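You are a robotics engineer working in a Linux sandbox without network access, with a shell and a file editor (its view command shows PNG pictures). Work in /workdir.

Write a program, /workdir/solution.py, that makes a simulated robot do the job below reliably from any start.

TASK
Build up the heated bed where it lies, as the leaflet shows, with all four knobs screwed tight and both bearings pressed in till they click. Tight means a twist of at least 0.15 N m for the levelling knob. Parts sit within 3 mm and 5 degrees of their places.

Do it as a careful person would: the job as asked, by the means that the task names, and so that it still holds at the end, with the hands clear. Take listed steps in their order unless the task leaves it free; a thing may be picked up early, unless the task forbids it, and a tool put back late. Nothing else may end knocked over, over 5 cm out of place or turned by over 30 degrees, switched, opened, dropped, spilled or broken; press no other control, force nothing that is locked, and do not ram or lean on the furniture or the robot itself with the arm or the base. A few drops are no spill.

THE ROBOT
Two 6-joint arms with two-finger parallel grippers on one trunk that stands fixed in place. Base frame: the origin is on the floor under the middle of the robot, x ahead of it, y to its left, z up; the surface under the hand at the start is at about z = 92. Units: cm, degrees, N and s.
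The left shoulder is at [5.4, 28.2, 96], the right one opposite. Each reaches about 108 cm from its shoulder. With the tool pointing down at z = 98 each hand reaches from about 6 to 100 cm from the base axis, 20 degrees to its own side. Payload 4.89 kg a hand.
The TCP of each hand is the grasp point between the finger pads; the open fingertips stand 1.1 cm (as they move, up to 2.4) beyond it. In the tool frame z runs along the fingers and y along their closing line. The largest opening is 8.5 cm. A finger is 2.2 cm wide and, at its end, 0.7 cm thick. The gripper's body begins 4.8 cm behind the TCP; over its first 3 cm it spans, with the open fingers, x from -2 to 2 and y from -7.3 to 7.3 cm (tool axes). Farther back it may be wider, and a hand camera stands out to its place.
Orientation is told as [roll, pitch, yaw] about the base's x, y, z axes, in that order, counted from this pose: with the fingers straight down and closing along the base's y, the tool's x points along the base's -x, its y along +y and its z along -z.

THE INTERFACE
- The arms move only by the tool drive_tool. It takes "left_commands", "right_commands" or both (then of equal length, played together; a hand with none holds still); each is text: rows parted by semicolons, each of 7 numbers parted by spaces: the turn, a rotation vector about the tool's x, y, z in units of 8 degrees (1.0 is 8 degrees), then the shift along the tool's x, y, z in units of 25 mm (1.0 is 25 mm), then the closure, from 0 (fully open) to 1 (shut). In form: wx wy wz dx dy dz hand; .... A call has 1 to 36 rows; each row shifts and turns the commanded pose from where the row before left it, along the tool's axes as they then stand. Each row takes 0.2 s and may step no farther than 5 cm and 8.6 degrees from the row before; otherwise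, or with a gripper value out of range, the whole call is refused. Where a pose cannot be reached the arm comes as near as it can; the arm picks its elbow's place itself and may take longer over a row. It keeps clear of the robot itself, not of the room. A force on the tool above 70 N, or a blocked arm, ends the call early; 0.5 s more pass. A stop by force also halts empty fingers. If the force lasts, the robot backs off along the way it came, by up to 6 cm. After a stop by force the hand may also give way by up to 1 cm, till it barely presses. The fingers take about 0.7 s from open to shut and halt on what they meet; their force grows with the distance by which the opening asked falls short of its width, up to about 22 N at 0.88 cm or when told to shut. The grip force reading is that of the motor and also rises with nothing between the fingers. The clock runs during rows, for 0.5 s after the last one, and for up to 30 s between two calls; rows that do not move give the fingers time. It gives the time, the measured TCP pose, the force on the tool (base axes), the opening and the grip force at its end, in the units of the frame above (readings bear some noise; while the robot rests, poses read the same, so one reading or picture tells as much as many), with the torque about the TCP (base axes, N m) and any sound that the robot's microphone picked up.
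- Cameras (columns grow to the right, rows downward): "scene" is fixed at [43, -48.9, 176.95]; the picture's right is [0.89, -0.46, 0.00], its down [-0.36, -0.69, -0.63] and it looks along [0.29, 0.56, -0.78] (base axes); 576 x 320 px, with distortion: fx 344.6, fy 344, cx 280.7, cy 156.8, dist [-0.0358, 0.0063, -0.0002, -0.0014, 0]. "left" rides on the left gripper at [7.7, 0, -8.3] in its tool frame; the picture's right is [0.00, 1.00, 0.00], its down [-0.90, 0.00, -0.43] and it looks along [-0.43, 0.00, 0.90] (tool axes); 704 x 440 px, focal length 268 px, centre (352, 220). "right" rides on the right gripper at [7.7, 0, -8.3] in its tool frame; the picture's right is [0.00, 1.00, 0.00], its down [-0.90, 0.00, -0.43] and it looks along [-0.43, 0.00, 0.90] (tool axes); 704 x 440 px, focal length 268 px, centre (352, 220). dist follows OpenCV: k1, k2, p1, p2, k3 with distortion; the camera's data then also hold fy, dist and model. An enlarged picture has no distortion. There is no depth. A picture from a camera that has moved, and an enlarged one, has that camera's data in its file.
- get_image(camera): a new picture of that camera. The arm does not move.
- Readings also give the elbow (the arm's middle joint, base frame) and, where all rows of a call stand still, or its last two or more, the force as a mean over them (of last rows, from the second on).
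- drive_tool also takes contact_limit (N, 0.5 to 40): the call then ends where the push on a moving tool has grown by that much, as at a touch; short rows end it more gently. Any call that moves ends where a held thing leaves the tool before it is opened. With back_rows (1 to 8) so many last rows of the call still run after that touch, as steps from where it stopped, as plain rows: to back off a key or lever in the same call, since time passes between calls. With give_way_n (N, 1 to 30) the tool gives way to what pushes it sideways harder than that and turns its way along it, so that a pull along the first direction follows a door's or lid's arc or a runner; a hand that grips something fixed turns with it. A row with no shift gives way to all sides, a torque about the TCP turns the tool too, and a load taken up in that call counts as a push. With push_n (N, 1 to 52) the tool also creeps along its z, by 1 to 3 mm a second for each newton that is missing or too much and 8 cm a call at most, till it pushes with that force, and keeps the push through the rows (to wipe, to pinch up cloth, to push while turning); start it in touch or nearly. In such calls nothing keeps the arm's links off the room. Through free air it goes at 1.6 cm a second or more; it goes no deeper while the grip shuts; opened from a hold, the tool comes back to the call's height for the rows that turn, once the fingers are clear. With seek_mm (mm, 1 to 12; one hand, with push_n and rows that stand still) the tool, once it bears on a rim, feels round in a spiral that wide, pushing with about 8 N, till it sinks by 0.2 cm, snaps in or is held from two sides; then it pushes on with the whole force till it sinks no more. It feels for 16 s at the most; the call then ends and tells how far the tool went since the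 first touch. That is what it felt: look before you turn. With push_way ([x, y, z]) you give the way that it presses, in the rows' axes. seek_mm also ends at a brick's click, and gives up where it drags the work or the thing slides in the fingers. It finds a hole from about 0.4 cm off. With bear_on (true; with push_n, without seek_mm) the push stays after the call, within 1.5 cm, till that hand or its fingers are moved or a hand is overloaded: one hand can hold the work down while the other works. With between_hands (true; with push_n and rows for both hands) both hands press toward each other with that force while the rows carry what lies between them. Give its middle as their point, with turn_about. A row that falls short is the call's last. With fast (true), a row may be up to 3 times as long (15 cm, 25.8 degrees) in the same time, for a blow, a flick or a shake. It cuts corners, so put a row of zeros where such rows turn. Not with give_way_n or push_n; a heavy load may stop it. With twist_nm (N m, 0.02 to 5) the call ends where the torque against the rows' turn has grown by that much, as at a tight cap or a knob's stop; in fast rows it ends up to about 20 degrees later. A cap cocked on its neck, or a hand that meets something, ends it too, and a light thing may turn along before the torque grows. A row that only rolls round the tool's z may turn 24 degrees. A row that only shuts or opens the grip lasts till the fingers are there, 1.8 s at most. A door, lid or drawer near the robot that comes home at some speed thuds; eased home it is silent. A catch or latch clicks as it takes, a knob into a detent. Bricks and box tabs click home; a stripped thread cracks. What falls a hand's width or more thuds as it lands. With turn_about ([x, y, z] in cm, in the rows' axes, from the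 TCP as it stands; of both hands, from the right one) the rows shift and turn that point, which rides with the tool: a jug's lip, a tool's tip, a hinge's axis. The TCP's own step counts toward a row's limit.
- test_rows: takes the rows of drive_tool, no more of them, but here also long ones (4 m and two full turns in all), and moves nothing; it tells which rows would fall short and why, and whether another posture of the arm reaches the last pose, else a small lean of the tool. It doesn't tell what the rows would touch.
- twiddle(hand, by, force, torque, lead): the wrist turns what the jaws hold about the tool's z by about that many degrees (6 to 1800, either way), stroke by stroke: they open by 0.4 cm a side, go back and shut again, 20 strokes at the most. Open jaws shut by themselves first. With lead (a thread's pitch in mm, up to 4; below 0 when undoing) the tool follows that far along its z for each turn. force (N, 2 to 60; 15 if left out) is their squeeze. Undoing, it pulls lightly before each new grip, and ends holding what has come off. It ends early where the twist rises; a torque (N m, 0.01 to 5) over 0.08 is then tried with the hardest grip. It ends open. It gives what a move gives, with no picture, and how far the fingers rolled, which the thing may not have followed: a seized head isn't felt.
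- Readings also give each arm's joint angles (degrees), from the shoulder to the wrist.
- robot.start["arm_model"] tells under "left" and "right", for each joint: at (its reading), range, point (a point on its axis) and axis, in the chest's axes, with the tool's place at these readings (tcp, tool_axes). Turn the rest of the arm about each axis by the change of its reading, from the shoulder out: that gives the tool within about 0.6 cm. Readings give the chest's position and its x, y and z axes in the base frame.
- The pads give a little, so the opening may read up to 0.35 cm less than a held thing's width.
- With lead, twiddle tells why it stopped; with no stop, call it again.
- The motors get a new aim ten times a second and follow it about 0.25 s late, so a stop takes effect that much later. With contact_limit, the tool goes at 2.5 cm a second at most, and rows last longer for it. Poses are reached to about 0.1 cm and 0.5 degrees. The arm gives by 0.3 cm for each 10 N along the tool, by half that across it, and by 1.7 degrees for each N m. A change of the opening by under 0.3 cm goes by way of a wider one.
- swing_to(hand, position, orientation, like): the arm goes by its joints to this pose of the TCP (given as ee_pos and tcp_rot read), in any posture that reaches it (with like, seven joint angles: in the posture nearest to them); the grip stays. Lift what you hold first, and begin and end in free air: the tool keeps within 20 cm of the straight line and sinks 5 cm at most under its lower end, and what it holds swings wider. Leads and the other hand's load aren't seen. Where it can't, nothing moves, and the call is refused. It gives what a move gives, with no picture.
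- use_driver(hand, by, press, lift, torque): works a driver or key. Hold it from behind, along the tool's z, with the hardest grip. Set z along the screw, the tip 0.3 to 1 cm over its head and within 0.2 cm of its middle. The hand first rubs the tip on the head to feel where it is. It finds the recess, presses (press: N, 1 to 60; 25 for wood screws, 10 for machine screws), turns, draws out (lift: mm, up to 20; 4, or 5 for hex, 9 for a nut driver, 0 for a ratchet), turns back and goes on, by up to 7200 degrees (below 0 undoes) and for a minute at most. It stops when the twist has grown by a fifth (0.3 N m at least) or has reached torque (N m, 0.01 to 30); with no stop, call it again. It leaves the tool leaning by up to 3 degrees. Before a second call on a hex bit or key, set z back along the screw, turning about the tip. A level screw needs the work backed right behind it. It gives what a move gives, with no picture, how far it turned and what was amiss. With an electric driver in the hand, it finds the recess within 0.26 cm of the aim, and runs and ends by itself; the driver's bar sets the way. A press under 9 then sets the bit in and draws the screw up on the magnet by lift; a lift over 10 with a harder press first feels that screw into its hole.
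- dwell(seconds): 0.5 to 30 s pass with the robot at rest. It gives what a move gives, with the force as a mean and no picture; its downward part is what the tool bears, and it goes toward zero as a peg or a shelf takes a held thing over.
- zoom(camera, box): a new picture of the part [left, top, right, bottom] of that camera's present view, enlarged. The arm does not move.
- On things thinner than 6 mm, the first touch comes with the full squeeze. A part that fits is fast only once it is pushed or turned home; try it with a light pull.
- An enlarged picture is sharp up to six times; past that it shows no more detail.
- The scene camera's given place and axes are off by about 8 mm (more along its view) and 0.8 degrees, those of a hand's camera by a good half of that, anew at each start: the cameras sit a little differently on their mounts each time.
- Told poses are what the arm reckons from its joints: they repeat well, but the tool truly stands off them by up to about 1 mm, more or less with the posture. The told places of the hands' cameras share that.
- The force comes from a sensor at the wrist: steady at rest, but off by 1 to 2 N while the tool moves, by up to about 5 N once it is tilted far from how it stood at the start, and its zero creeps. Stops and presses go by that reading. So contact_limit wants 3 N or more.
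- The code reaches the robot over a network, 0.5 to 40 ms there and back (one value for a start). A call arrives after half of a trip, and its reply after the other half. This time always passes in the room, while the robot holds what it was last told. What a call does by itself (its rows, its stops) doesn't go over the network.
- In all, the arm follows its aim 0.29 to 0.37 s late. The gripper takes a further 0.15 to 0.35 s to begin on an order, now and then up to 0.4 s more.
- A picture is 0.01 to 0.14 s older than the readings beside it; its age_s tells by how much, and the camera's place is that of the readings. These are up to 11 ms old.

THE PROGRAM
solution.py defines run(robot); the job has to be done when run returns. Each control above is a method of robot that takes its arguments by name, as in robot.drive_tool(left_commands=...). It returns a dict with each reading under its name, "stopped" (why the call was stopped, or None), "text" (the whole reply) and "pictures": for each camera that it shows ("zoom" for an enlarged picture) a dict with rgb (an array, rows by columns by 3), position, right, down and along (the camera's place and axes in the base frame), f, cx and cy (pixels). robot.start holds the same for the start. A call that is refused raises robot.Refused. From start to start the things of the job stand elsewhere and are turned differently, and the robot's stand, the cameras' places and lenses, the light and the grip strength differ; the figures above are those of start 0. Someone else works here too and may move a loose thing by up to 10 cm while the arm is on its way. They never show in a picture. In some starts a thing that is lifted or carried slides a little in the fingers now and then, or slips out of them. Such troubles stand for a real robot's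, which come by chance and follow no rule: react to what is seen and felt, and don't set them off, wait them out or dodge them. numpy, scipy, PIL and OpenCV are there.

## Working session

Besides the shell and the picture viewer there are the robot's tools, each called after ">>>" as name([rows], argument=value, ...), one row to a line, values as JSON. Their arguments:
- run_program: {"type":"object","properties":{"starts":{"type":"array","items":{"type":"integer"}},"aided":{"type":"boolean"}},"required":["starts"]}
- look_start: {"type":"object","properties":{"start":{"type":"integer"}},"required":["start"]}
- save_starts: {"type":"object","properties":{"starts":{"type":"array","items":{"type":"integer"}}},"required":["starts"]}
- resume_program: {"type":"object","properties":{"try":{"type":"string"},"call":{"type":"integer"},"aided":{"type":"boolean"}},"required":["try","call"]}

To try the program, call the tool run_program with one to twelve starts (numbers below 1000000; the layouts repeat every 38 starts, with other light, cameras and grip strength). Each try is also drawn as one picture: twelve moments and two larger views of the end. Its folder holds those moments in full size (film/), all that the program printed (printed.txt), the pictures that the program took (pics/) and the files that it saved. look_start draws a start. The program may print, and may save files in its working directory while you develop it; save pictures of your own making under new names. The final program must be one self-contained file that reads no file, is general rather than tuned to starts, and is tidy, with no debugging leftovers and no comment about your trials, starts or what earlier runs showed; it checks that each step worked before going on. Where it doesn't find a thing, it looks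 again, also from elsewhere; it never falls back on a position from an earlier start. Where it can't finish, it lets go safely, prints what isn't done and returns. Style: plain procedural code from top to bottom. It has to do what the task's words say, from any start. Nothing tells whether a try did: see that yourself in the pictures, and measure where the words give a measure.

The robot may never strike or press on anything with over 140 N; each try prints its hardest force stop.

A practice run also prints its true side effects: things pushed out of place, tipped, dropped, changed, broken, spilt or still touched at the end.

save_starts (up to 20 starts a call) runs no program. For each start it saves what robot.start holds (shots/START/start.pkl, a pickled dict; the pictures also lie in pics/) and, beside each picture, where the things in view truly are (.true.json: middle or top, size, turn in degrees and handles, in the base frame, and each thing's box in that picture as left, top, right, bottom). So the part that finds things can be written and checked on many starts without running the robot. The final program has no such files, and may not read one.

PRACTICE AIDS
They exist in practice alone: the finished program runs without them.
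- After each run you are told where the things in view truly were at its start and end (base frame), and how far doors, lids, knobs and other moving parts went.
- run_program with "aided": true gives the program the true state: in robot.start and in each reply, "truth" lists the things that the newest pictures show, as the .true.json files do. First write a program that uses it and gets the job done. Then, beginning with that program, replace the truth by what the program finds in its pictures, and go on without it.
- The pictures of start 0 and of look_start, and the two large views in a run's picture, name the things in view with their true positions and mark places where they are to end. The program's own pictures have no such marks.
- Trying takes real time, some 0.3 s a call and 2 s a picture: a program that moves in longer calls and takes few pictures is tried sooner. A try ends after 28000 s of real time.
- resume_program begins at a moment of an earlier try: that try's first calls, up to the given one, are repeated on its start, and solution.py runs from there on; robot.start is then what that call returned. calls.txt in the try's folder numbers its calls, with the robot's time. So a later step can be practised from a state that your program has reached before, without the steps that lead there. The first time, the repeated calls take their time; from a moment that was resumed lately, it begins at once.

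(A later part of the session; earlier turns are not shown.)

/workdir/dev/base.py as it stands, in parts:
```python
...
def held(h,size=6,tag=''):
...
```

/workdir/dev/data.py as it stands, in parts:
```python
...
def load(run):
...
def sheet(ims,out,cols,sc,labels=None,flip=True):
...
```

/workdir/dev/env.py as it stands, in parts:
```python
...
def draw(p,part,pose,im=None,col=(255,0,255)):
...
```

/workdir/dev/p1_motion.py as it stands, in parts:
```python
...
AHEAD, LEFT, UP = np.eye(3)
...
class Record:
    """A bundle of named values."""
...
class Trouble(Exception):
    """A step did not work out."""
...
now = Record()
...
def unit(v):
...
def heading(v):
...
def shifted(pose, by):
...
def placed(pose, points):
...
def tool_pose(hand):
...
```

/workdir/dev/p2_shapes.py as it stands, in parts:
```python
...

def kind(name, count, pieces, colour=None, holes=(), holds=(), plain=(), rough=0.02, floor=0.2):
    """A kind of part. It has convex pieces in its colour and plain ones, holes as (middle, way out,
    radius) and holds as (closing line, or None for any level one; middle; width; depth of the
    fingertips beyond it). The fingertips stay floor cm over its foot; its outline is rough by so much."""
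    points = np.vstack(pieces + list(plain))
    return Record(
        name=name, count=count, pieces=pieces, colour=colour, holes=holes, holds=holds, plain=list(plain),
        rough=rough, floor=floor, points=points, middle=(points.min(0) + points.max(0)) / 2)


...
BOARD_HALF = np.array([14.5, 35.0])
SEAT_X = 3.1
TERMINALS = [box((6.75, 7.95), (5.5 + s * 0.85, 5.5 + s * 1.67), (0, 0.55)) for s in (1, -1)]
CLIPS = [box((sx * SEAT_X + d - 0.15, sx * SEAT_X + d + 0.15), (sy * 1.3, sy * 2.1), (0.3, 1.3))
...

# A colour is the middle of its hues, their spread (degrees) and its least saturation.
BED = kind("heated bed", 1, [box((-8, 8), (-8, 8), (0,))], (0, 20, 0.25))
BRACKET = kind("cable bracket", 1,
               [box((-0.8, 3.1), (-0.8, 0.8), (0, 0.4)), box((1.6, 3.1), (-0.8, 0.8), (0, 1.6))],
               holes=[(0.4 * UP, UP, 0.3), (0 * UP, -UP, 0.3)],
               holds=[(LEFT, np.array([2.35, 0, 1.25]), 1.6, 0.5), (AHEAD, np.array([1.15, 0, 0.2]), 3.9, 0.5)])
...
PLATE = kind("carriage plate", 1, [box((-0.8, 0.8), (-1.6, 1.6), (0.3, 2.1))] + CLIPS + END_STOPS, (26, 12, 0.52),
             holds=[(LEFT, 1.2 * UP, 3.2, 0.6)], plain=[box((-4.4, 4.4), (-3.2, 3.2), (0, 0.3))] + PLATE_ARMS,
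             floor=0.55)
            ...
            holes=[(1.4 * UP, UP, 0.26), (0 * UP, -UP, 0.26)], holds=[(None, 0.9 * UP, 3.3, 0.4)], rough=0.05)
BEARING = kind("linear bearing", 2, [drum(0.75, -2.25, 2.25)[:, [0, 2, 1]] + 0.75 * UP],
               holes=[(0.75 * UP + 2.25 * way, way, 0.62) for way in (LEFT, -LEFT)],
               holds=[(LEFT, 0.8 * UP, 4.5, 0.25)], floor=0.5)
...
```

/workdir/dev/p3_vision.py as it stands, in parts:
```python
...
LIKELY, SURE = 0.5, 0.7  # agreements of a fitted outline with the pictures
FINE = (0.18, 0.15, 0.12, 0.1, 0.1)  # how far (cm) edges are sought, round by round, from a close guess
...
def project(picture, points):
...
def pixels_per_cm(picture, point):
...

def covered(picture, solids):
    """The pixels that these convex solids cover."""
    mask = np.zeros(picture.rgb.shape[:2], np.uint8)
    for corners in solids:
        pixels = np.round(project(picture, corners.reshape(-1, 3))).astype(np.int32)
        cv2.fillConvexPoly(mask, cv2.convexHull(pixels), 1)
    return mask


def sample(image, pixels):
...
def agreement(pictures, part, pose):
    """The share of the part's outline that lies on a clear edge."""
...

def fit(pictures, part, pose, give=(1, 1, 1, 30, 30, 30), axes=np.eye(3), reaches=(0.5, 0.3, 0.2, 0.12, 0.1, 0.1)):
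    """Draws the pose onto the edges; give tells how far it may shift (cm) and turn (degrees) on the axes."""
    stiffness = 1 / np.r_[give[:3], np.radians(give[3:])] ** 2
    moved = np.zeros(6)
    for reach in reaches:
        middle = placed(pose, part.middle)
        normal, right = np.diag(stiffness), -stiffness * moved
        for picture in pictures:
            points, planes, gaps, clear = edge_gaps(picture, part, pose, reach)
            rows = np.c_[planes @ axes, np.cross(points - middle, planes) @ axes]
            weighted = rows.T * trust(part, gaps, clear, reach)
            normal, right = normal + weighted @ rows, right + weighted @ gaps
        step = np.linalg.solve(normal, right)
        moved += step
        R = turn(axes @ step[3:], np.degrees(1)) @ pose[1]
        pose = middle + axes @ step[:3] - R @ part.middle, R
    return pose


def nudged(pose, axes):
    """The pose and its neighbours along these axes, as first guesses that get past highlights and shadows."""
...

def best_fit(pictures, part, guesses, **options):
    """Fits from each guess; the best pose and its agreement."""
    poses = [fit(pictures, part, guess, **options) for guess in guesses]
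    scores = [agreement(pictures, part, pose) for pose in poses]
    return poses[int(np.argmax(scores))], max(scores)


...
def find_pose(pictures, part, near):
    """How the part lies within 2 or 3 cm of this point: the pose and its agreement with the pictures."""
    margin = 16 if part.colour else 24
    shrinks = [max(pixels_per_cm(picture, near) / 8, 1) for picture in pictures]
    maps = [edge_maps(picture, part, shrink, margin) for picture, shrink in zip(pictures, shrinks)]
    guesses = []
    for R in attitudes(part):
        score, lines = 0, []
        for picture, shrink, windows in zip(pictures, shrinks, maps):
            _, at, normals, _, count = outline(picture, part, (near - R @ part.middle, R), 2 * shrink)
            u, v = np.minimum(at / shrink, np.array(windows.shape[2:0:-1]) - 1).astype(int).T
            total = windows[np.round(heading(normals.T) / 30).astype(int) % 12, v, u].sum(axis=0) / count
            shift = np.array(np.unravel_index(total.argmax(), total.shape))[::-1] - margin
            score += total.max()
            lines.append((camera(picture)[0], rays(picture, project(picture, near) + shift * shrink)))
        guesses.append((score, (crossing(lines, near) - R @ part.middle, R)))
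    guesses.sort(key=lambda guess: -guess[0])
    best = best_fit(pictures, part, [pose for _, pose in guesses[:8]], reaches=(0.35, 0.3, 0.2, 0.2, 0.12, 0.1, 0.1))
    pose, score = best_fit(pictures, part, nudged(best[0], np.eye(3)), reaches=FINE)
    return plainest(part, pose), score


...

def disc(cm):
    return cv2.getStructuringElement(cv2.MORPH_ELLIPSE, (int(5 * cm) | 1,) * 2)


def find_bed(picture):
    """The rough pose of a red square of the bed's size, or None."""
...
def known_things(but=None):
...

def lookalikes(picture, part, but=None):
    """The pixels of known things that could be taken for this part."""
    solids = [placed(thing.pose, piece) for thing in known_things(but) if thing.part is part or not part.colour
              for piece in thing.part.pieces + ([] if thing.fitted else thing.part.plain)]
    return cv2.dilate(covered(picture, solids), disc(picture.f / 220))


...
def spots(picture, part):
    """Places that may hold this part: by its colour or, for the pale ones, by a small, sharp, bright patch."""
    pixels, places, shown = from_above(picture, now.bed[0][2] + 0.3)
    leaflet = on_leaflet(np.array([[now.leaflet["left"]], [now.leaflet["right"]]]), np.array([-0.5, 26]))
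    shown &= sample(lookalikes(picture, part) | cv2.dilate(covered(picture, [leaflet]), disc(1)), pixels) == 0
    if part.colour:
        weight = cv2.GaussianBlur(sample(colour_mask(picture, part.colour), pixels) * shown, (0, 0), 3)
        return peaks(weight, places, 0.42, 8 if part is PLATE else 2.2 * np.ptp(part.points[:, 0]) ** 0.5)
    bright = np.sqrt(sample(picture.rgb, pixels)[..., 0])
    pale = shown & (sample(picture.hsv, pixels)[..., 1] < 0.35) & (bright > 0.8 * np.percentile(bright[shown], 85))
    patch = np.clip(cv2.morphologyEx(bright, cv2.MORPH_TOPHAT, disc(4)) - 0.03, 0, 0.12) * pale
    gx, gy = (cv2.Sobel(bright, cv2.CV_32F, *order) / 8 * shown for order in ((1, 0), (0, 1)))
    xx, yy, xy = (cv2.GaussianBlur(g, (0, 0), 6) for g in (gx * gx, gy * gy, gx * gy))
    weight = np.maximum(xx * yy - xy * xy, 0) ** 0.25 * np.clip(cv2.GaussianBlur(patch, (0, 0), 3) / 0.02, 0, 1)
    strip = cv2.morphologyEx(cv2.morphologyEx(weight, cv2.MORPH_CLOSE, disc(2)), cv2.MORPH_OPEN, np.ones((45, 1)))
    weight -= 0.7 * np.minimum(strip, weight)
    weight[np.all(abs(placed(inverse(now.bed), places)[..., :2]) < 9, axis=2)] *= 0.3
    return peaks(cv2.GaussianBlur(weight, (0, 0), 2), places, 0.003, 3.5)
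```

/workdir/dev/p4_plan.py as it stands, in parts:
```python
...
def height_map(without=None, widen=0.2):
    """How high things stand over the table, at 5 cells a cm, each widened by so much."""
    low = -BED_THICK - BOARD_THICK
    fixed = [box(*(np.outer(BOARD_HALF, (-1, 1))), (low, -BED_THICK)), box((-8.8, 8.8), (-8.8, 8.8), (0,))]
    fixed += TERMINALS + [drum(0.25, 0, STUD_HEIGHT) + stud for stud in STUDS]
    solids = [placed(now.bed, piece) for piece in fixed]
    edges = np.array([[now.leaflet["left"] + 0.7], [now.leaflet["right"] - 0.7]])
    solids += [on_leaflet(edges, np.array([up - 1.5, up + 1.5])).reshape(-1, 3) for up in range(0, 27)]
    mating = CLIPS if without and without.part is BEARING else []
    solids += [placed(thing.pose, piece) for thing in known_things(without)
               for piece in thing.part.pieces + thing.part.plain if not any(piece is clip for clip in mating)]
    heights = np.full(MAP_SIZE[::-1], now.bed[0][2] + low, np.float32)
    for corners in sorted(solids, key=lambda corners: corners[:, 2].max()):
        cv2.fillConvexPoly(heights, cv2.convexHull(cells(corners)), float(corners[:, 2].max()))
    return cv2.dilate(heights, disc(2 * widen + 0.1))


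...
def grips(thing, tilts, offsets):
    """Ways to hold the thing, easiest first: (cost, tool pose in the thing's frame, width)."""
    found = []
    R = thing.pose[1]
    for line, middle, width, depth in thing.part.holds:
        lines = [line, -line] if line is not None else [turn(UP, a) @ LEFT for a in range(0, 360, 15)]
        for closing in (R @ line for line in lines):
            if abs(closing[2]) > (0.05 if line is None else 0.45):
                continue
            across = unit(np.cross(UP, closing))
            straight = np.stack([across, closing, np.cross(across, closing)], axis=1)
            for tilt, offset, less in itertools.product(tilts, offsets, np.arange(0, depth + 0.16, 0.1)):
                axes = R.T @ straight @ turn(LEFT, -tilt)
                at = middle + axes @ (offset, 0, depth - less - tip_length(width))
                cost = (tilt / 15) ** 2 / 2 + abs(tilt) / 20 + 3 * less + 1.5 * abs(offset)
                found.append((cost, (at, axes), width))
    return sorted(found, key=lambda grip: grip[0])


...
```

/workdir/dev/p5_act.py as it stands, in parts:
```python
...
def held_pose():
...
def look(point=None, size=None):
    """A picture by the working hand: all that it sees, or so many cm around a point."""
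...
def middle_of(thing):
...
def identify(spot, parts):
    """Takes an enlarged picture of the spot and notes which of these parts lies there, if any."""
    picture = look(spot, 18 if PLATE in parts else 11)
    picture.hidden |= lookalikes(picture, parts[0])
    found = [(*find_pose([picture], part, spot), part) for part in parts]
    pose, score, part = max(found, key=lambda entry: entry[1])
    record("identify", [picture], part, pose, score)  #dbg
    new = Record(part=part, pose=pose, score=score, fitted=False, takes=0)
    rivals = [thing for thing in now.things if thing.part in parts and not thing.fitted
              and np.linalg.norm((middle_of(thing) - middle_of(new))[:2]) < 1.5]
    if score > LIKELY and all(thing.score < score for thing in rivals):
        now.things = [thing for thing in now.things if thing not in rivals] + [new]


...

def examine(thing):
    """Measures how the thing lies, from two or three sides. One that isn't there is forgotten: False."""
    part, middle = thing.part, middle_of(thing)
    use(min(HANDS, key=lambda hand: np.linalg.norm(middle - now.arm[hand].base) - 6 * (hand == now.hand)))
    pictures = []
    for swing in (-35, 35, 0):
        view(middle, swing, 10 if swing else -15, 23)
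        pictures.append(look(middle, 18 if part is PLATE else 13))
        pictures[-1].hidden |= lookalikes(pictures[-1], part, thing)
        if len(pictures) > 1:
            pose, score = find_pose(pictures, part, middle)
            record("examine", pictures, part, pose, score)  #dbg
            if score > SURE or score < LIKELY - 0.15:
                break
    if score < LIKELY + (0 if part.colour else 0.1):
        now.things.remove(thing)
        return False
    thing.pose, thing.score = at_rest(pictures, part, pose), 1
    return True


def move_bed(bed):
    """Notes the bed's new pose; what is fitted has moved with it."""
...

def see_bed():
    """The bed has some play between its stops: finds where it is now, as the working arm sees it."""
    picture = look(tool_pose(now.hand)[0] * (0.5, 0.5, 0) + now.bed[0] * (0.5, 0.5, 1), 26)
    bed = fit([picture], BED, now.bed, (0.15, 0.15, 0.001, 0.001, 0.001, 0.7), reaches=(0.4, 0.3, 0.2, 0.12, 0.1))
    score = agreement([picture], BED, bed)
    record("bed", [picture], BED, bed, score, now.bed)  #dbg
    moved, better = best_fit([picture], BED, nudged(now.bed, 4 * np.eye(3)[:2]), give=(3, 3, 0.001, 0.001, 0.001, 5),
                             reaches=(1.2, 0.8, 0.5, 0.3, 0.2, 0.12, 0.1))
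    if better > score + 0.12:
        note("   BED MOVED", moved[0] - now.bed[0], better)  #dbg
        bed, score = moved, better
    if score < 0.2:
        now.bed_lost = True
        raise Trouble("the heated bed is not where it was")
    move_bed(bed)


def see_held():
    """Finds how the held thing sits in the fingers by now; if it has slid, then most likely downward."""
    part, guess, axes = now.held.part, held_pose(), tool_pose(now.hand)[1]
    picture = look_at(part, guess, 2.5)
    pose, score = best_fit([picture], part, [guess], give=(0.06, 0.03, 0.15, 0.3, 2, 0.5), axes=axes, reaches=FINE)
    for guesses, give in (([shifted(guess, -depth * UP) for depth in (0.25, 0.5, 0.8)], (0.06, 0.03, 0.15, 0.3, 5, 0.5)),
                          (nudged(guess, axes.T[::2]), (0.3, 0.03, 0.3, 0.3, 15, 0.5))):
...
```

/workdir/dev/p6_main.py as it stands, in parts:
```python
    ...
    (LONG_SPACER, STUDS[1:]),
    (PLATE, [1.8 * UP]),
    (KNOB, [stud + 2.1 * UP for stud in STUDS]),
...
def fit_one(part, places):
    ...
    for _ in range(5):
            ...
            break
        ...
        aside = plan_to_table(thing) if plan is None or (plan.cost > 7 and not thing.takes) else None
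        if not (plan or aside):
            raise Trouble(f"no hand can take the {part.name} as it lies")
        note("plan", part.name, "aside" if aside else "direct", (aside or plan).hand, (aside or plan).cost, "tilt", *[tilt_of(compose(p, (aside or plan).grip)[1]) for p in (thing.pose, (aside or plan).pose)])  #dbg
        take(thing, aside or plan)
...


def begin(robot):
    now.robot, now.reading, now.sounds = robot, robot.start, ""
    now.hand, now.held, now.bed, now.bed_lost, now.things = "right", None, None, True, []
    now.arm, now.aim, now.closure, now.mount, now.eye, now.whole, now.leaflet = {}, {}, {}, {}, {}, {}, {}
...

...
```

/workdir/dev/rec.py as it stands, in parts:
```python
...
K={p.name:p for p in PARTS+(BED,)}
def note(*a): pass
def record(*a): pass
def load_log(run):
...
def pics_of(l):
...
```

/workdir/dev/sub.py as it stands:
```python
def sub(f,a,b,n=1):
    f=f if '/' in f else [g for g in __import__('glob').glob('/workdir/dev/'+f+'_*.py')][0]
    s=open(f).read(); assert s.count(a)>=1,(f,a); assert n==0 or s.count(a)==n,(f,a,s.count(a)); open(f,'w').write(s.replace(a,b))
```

```bash
cd /workdir; python - <<'E'
import pickle,numpy as np,collections
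rows=pickle.load(open('/tmp/pale.pkl','rb'))
G=collections.defaultdict(list)
for r in rows:
    s,sat,ink,rel,dark,con,z=r[5:]; b,c=(1.1,0.06) if r[3]=='cable' else (0.8,0.11)
    f=np.prod(np.clip([(0.6-sat)/0.3,(0.07-ink)/0.035,1+(rel-b)/0.2,con/c],0,1))
    G[r[:5]].append((s*f,s,sat,ink,rel,dark,con,z))
for k,v in G.items():
    m=np.mean([x[0] for x in v])
    if (k[4] and m<v[0][1]-0.01) or (not k[4] and m>0.5): print(k,round(m,2),np.round(v[0][1:],2))
E
```

```text
('011_start11', 49, 'identify', 'cable', np.False_) 0.74 [7.400e-01 0.000e+00 2.000e-02 1.220e+00 7.000e-02 1.600e-01 9.233e+01]
('013_start1', 41, 'identify', 'cable', np.False_) 0.6 [ 0.6   0.    0.    1.13  0.14  0.23 92.99]
('013_start1', 44, 'identify', 'cable', np.False_) 0.64 [ 0.68  0.    0.    1.09  0.11  0.17 95.7 ]
('013_start12', 686, 'identify', 'linea', np.False_) 0.79 [7.900e-01 5.000e-02 0.000e+00 1.020e+00 5.200e-01 2.600e-01 9.388e+01]
('013_start12', 710, 'identify', 'linea', np.False_) 0.74 [7.400e-01 6.000e-02 0.000e+00 1.020e+00 5.300e-01 2.500e-01 9.393e+01]
('013_start12', 734, 'identify', 'linea', np.False_) 0.73 [ 0.73  0.1   0.    1.02  0.52  0.25 93.73]
('013_start12', 758, 'identify', 'linea', np.False_) 0.8 [8.000e-01 6.000e-02 0.000e+00 1.020e+00 5.100e-01 2.600e-01 9.371e+01]
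('013_start12', 783, 'identify', 'linea', np.False_) 0.82 [8.200e-01 9.000e-02 0.000e+00 1.020e+00 5.100e-01 2.700e-01 9.397e+01]
('013_start12', 808, 'identify', 'linea', np.False_) 0.78 [ 0.78  0.11  0.    1.02  0.51  0.26 93.85]
('013_start15', 42, 'identify', 'cable', np.False_) 0.57 [ 0.57  0.    0.    1.19  0.1   0.17 92.65]
('013_start15', 43, 'identify', 'cable', np.False_) 0.61 [6.100e-01 1.000e-02 0.000e+00 1.200e+00 1.000e-01 1.600e-01 9.227e+01]
('013_start15', 71, 'identify', 'cable', np.False_) 0.57 [ 0.57  0.    0.    1.18  0.1   0.17 92.64]
('013_start15', 72, 'identify', 'cable', np.False_) 0.59 [ 0.59  0.    0.    1.19  0.11  0.18 92.51]
('013_start15', 100, 'identify', 'cable', np.False_) 0.63 [ 0.63  0.    0.    1.18  0.21  0.23 92.76]
('013_start15', 101, 'identify', 'cable', np.False_) 0.58 [ 0.58  0.    0.    1.18  0.18  0.24 93.32]
('013_start15', 125, 'identify', 'cable', np.False_) 0.6 [ 0.6   0.    0.    1.19  0.16  0.24 93.09]
('013_start15', 126, 'identify', 'cable', np.False_) 0.58 [ 0.58  0.    0.    1.18  0.2   0.23 93.  ]
('013_start15', 151, 'identify', 'cable', np.False_) 0.63 [ 0.63  0.    0.    1.19  0.22  0.23 93.02]
('013_start15', 152, 'identify', 'cable', np.False_) 0.61 [ 0.61  0.    0.    1.18  0.22  0.24 92.75]
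('013_start15', 180, 'identify', 'cable', np.False_) 0.62 [ 0.62  0.    0.    1.18  0.19  0.24 92.91]
('013_start15', 205, 'identify', 'cable', np.False_) 0.6 [ 0.6   0.    0.    1.17  0.2   0.24 93.13]
('013_start15', 206, 'identify', 'cable', np.False_) 0.61 [ 0.61  0.    0.    1.19  0.12  0.17 92.61]
('013_start15', 234, 'identify', 'cable', np.False_) 0.59 [ 0.59  0.    0.    1.19  0.15  0.23 93.1 ]
('013_start15', 235, 'identify', 'cable', np.False_) 0.59 [ 0.59  0.    0.    1.19  0.12  0.18 92.49]
('013_start22', 924, 'identify', 'linea', np.False_) 0.52 [5.200e-01 2.000e-02 0.000e+00 1.090e+00 4.000e-01 2.400e-01 9.192e+01]
('013_start30', 46, 'identify', 'cable', np.False_) 0.78 [7.800e-01 0.000e+00 1.000e-02 1.220e+00 2.000e-02 1.100e-01 9.007e+01]
('014_start14', 44, 'identify', 'cable', np.False_) 0.51 [6.500e-01 1.300e-01 0.000e+00 1.430e+00 0.000e+00 5.000e-02 9.275e+01]
('014_start14', 49, 'identify', 'cable', np.False_) 0.55 [8.400e-01 8.000e-02 0.000e+00 1.030e+00 0.000e+00 1.000e-01 9.435e+01]
('014_start14', 70, 'identify', 'cable', np.False_) 0.53 [6.400e-01 1.400e-01 0.000e+00 1.400e+00 0.000e+00 5.000e-02 9.278e+01]
('014_start21', 41, 'identify', 'cable', np.False_) 0.72 [7.200e-01 1.200e-01 3.000e-02 1.240e+00 1.600e-01 1.700e-01 9.416e+01]
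('014_start21', 50, 'identify', 'cable', np.False_) 0.73 [7.40e-01 0.00e+00 4.00e-02 1.18e+00 1.10e-01 1.50e-01 9.37e+01]
('014_start21', 720, 'identify', 'linea', np.False_) 0.6 [6.000e-01 6.000e-02 0.000e+00 1.060e+00 1.800e-01 2.200e-01 9.649e+01]
```

```bash
cd /workdir; python - <<'E'
exec(open('dev/sub.py').read())
# kit
sub('p2','''def kind(name, count, pieces, colour=None, holes=(), holds=(), plain=(), rough=0.02, floor=0.2):
    """A kind of part. It has convex pieces in its colour and plain ones, holes as (middle, way out,
    radius) and holds as (closing line, or None for any level one; middle; width; depth of the
    fingertips beyond it). The fingertips stay floor cm over its foot; its outline is rough by so much."""
    points = np.vstack(pieces + list(plain))
    return Record(
        name=name, count=count, pieces=pieces, colour=colour, holes=holes, holds=holds, plain=list(plain),
        rough=rough, floor=floor, points=points, middle=(points.min(0) + points.max(0)) / 2)
''','''def kind(name, count, pieces, colour=None, shine=None, plain=(), holes=(), holds=(), floor=0.2, rough=0.02):
    """A kind of part, made of convex pieces.

    colour: the middle of its hues, their spread (degrees) and its least saturation.
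    shine: for a pale part, its least brightness against its surroundings and its least contrast.
    plain: further pieces, whose outline doesn't show well.
    holes: each as (middle, way out, radius).
    holds: best first, each as (closing line or None for any level one, middle, width, the tips' depth).
    floor: how far the fingertips stay over its foot. rough: how far its outline strays from the pieces'.
    """
    points = np.vstack(pieces + list(plain))
    return Record(
        name=name, count=count, pieces=pieces, colour=colour, shine=shine, plain=list(plain), holes=holes,
        holds=holds, floor=floor, rough=rough, points=points, middle=(points.min(0) + points.max(0)) / 2)
''')
sub('p2','''# A colour is the middle of its hues, their spread (degrees) and its least saturation.
''','')
sub('p2','''(0, 1.6))],
               holes''','''(0, 1.6))], shine=(1.1, 0.06),
               holes''')
sub('p2','''+ 0.75 * UP],
''','''+ 0.75 * UP], shine=(0.8, 0.11),
''')
sub('p2','''SEAT_X = 3.1
''','''PLATE_SEAT, SEAT_X = 1.8 * UP, 3.1
''')
sub('p6','(PLATE, [1.8 * UP])','(PLATE, [PLATE_SEAT])')
# vision
sub('p3','''def fit(pictures, part, pose,''','''def paleness(picture, part, pose):
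    """From 0 to 1, how well the inside of the outline suits a pale part: colourless, unprinted, bright, shaded."""
    step = 0.25 * pixels_per_cm(picture, placed(pose, part.middle))
    inside = cv2.erode(covered(picture, solids(part, pose)), disc(step / 5)) > picture.hidden
    if inside.sum() < 20:
        return 0
    grey = np.sqrt(picture.rgb.mean(axis=2))
    top = np.percentile(grey[inside], 80)
    ends = project(picture, placed(pose, np.outer((0, 1), np.eye(3)[np.argmax(np.ptp(part.points, axis=0))])))
    at = np.argwhere(inside)[None, ::12, ::-1]
    before, here, after = (sample(grey, at + k * step * unit(ends[1] - ends[0])) for k in (-1, 0, 1))
    printed = np.mean(np.minimum(before, after) - here > 0.2 * top)
    coloured, dark = np.mean(picture.hsv[..., 1][inside] > 0.3), np.mean(grey[inside] < 0.6 * top)
    brightness, contrast = top / np.percentile(grey, 70), np.std(grey[inside]) / top
    return np.prod(np.clip([2 - coloured / 0.3, 2 - printed / 0.035, 2 - dark / 0.25,
                            1 + 5 * (brightness - part.shine[0]), contrast / part.shine[1]], 0, 1))


def likeness(pictures, part, pose):
    """The outline's agreement with the pictures, lessened where a pale part's inside looks wrong."""
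    inside = np.mean([paleness(picture, part, pose) for picture in pictures]) if part.shine else 1
    return float(agreement(pictures, part, pose) * inside)


def fit(pictures, part, pose,''')
sub('p3','''def best_fit(pictures, part, guesses, **options):
    """Fits from each guess; the best pose and its agreement."""
    poses = [fit(pictures, part, guess, **options) for guess in guesses]
    scores = [agreement(pictures, part, pose) for pose in poses]''','''def best_fit(pictures, part, guesses, judge=agreement, **options):
    """Fits from each guess; the best pose and its score."""
    poses = [fit(pictures, part, guess, **options) for guess in guesses]
    scores = [judge(pictures, part, pose) for pose in poses]''')
sub('p3','''    best = best_fit(pictures, part, [pose for _, pose in guesses[:8]], reaches=(0.35, 0.3, 0.2, 0.2, 0.12, 0.1, 0.1))
    pose, score = best_fit(pictures, part, nudged(best[0], np.eye(3)), reaches=FINE)''','''    pose, _ = best_fit(pictures, part, [pose for _, pose in guesses[:8 if part.colour else 14]], likeness,
                       reaches=(0.35, 0.3, 0.2, 0.2, 0.12, 0.1, 0.1))
    pose, score = best_fit(pictures, part, nudged(pose, np.eye(3)), likeness, reaches=FINE)''')
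sub('p3','''def covered(picture, solids):
    """The pixels that these convex solids cover."""
    mask = np.zeros(picture.rgb.shape[:2], np.uint8)
    for corners in solids:
        pixels = np.round(project(picture, corners.reshape(-1, 3))).astype(np.int32)
        cv2.fillConvexPoly(mask, cv2.convexHull(pixels), 1)
    return mask
''','''def solids(part, pose):
    return [placed(pose, piece) for piece in part.pieces + part.plain]


def covered(picture, pieces):
    """The pixels that these convex pieces cover."""
    mask = np.zeros(picture.rgb.shape[:2], np.uint8)
    for corners in pieces:
        pixels = np.round(project(picture, corners.reshape(-1, 3))).astype(np.int32)
        cv2.fillConvexPoly(mask, cv2.convexHull(pixels), 1)
    return mask


def disc(cm):
    """A round window of this width at 5 pixels a cm."""
    return cv2.getStructuringElement(cv2.MORPH_ELLIPSE, (int(5 * cm) | 1,) * 2)


def mask_of(picture, things):
    """The pixels that these things cover, with a little to spare."""
    pieces = [piece for thing in things for piece in solids(thing.part, thing.pose)]
    return cv2.dilate(covered(picture, pieces), disc(picture.f / 220))
''')
sub('p3','''def disc(cm):
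    return cv2.getStructuringElement(cv2.MORPH_ELLIPSE, (int(5 * cm) | 1,) * 2)


''','')
sub('p3','''def lookalikes(picture, part, but=None):
    """The pixels of known things that could be taken for this part."""
    solids = [placed(thing.pose, piece) for thing in known_things(but) if thing.part is part or not part.colour
              for piece in thing.part.pieces + ([] if thing.fitted else thing.part.plain)]
    return cv2.dilate(covered(picture, solids), disc(picture.f / 220))
''','''def lookalikes(part, but=None):
    """The known things that could be taken for this part."""
    return [thing for thing in known_things(but) if thing.part.colour == part.colour]
''')
sub('p3','''    shown &= sample(lookalikes(picture, part) | cv2.dilate(covered(picture, [leaflet]), disc(1)), pixels) == 0
''','''    others = lookalikes(part) + [thing for thing in known_things() if part.shine and not thing.fitted]
    shown &= sample(mask_of(picture, others) | cv2.dilate(covered(picture, [leaflet]), disc(1)), pixels) == 0
''')
sub('p5','picture.hidden |= lookalikes(picture, parts[0])','picture.hidden |= mask_of(picture, lookalikes(parts[0]))')
sub('p5','pictures[-1].hidden |= lookalikes(pictures[-1], part, thing)','pictures[-1].hidden |= mask_of(pictures[-1], lookalikes(part, thing))')
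sub('p4','''    solids = [placed(now.bed, piece) for piece in fixed]''','''    pieces = [placed(now.bed, piece) for piece in fixed]''')
sub('p4','    solids += [on_leaflet','    pieces += [on_leaflet')
sub('p4','    solids += [placed(thing','    pieces += [placed(thing')
sub('p4','sorted(solids, key','sorted(pieces, key')
sub('p4','for line, middle, width, depth in thing.part.holds:','for rank, (line, middle, width, depth) in enumerate(thing.part.holds):')
sub('p4','cost = (tilt / 15) ** 2 / 2 + abs(tilt) / 20 + 3 * less + 1.5 * abs(offset)','cost = 4 * rank + (tilt / 15) ** 2 / 2 + abs(tilt) / 20 + 3 * less + 1.5 * abs(offset)')
# doubted places
sub('p5','''    rivals = [thing for thing in now.things if thing.part in parts''','''    if any(np.linalg.norm((middle_of(new) - place)[:2]) < 3 for place in now.doubted):
        new.score = min(score, SURE)
    rivals = [thing for thing in now.things if thing.part in parts''')
sub('p5','''    if score < LIKELY + (0 if part.colour else 0.1):
        now.things.remove(thing)
        return False
''','''    if score < LIKELY + (0 if part.colour else 0.1):
        forget(thing)
        return False
''')
sub('p5','''def examine(thing):''','''def forget(thing):
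    """Drops a thing from the list. Whatever looks pale at its place later is not taken for sure."""
    now.things.remove(thing)
    if thing.part.shine:
        now.doubted.append(middle_of(thing))


def examine(thing):''')
sub('p6','''now.bed_lost, now.things = "right", None, None, True, []''','''now.bed_lost, now.things, now.doubted = "right", None, None, True, [], []''')
sub('p6','''        if not (plan or aside):
''','''        if not (plan or aside):
            forget(thing)
''')
# bed
sub('p5','''def see_bed():
    """The bed has some play between its stops: finds where it is now, as the working arm sees it."""
    picture = look(tool_pose(now.hand)[0] * (0.5, 0.5, 0) + now.bed[0] * (0.5, 0.5, 1), 26)
    bed = fit([picture], BED, now.bed, (0.15, 0.15, 0.001, 0.001, 0.001, 0.7), reaches=(0.4, 0.3, 0.2, 0.12, 0.1))
    score = agreement([picture], BED, bed)
    record("bed", [picture], BED, bed, score, now.bed)  #dbg
    moved, better = best_fit([picture], BED, nudged(now.bed, 4 * np.eye(3)[:2]), give=(3, 3, 0.001, 0.001, 0.001, 5),
                             reaches=(1.2, 0.8, 0.5, 0.3, 0.2, 0.12, 0.1))
    if better > score + 0.12:
        note("   BED MOVED", moved[0] - now.bed[0], better)  #dbg
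        bed, score = moved, better
    if score < 0.2:
        now.bed_lost = True
        raise Trouble("the heated bed is not where it was")
    move_bed(bed)
''','''def see_bed():
    """The bed has some play between its stops: finds where it is now, as the working arm sees it.
    It goes by the bed's edges, but for a bearing by the plate's clips."""
    if now.held and now.held.part is BEARING:
        part, offset, picture = PLATE, PLATE_SEAT, look(placed(now.bed, PLATE_SEAT + UP), 12)
    else:
        part, offset, picture = BED, 0, look(tool_pose(now.hand)[0] * (0.5, 0.5, 0) + now.bed[0] * (0.5, 0.5, 1), 26)
    in_front = [thing for thing in now.things if thing.fitted and thing.part is not part]
    picture.hidden |= mask_of(picture, in_front + ([Record(part=now.held.part, pose=held_pose())] if now.held else []))
    guess = shifted(now.bed, offset)
    pose, score = best_fit([picture], part, [guess], give=(0.15, 0.15, 0.001, 0.001, 0.001, 0.7),
                           reaches=(0.4, 0.3, 0.2, 0.12, 0.1))
    record("bed", [picture], part, pose, score, guess)  #dbg
    moved, better = best_fit([picture], part, nudged(guess, 4 * np.eye(3)[:2]), give=(3, 3, 0.001, 0.001, 0.001, 5),
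                             reaches=(1.2, 0.8, 0.5, 0.3, 0.2, 0.12, 0.1))
    if better > score + 0.15:
        note("   BED MOVED", moved[0] - guess[0], better)  #dbg
        pose, score = moved, better
    if score < 0.2:
        now.bed_lost = True
        raise Trouble("the heated bed is not where it was")
    move_bed(shifted(pose, -offset))
''')
E
cat > dev/t_bed.py <<'E'
exec(open('/workdir/dev/rec.py').read())
import re
def states(run):
    S=[pickle.load(open(f,'rb')) for f in glob.glob(f'/workdir/runs/{run}/state*.pkl')]; return sorted(S,key=lambda s:s['call'])
R=[];ims=[];lab=[]
for run in sys.argv[1:]:
  S=states(run); L=load_log(run)
  for i,l in enumerate(L):
    if l['tag']!='bed' or l['part']!='heated bed': continue
    c=l['pics'][0][0]; st=[s for s in S if s['call']<c]
    now.bed=l['ref']; now.things=[]
    if st:
        now.bed=st[-1]['bed']; now.things=[Record(**dict(t,part=K[t['part']])) for t in st[-1]['things'] if t['fitted']]; move_bed(l['ref'])
    now.held=None
    if L[i-1]['tag']=='held':
        now.held=Record(part=K[L[i-1]['part']]); held_pose=lambda h=L[i-1]:h['pose']
    p=pics_of(l)[0]; look=lambda *a:p; tool_pose=lambda h:l['tool']; now.hand='left'
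    got=[]; record=lambda tag,ps,part,pose,score,ref: got.append((part,pose,score)); note=lambda *a: print(run,c,*a)
    see_bed(); part,pose,score=got[0]
    d=now.bed[0]-l['pose'][0]; dy=heading(now.bed[1][:,0])-heading(l['pose'][1][:,0])
    R.append((part is PLATE,l['score'],score,d[0],d[1],dy))
    if part is PLATE or abs(d).max()>0.06: print(run,c,part.name,f"{l['score']:.2f} -> {score:.2f}",d.round(2),round(dy,2))
    if part is PLATE and len(ims)<4 and c%2: im=p.raw.copy(); im[p.hidden>0,2]=120; ims.append(draw(p,part,pose,im)); lab.append(c)
R=np.array(R); print(np.percentile(R[R[:,0]==0][:,1:],[0,5,50,95,100],axis=0).T); sheet(ims,'pics/a.png',2,1.0,lab)
E
python dev/t_bed.py 014_start21 014_start2 014_start22 014_start1 014_start7 014_start28 013_start22
```

```text
014_start21 650 carriage plate 0.38 -> 0.76 [ 0.   -0.04  0.  ] -0.2
014_start21 670 carriage plate 0.48 -> 0.82 [ 0.   -0.04  0.  ] -0.02
014_start21 678    BED MOVED [ 0.736 -0.08   0.   ] 0.7050819427005706
014_start21 678 carriage plate 0.46 -> 0.15 [ 0.77 -0.06  0.  ] 0.19
014_start21 686    BED MOVED [ 1.409 -0.068  0.   ] 0.6277362209396468
014_start21 686 carriage plate 0.50 -> 0.16 [ 1.39 -0.06  0.  ] 0.12
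014_start2 939 carriage plate 0.61 -> 0.86 [ 0.02 -0.04  0.  ] 0.02
014_start2 961 carriage plate 0.49 -> 0.88 [ 0.19 -0.05  0.  ] 0.11
014_start22 818 carriage plate 0.62 -> 0.65 [0.01 0.01 0.  ] -0.04
014_start22 838 carriage plate 0.52 -> 0.76 [0.03 0.   0.  ] 0.34
014_start1 817 carriage plate 0.39 -> 0.82 [ 0.   -0.04  0.  ] -0.02
014_start1 839 carriage plate 0.54 -> 0.81 [-0.22 -0.03 -0.  ] 0.05
014_start7 593 carriage plate 0.57 -> 0.74 [ 0.04  0.03 -0.  ] 0.07
014_start7 615 carriage plate 0.58 -> 0.82 [0.04 0.04 0.  ] 0.12
014_start28 618 carriage plate 0.59 -> 0.78 [ 0.03 -0.03  0.  ] -0.0
014_start28 640 carriage plate 0.64 -> 0.54 [ 0.03 -0.01  0.  ] -0.06
[[ 0.375  0.458  0.765  0.908  0.953]
 [ 0.435  0.655  0.856  0.933  0.955]
 [-0.005 -0.002  0.     0.002  0.004]
 [-0.003 -0.002 -0.     0.001  0.001]
 [-0.049 -0.021  0.     0.019  0.048]]
```

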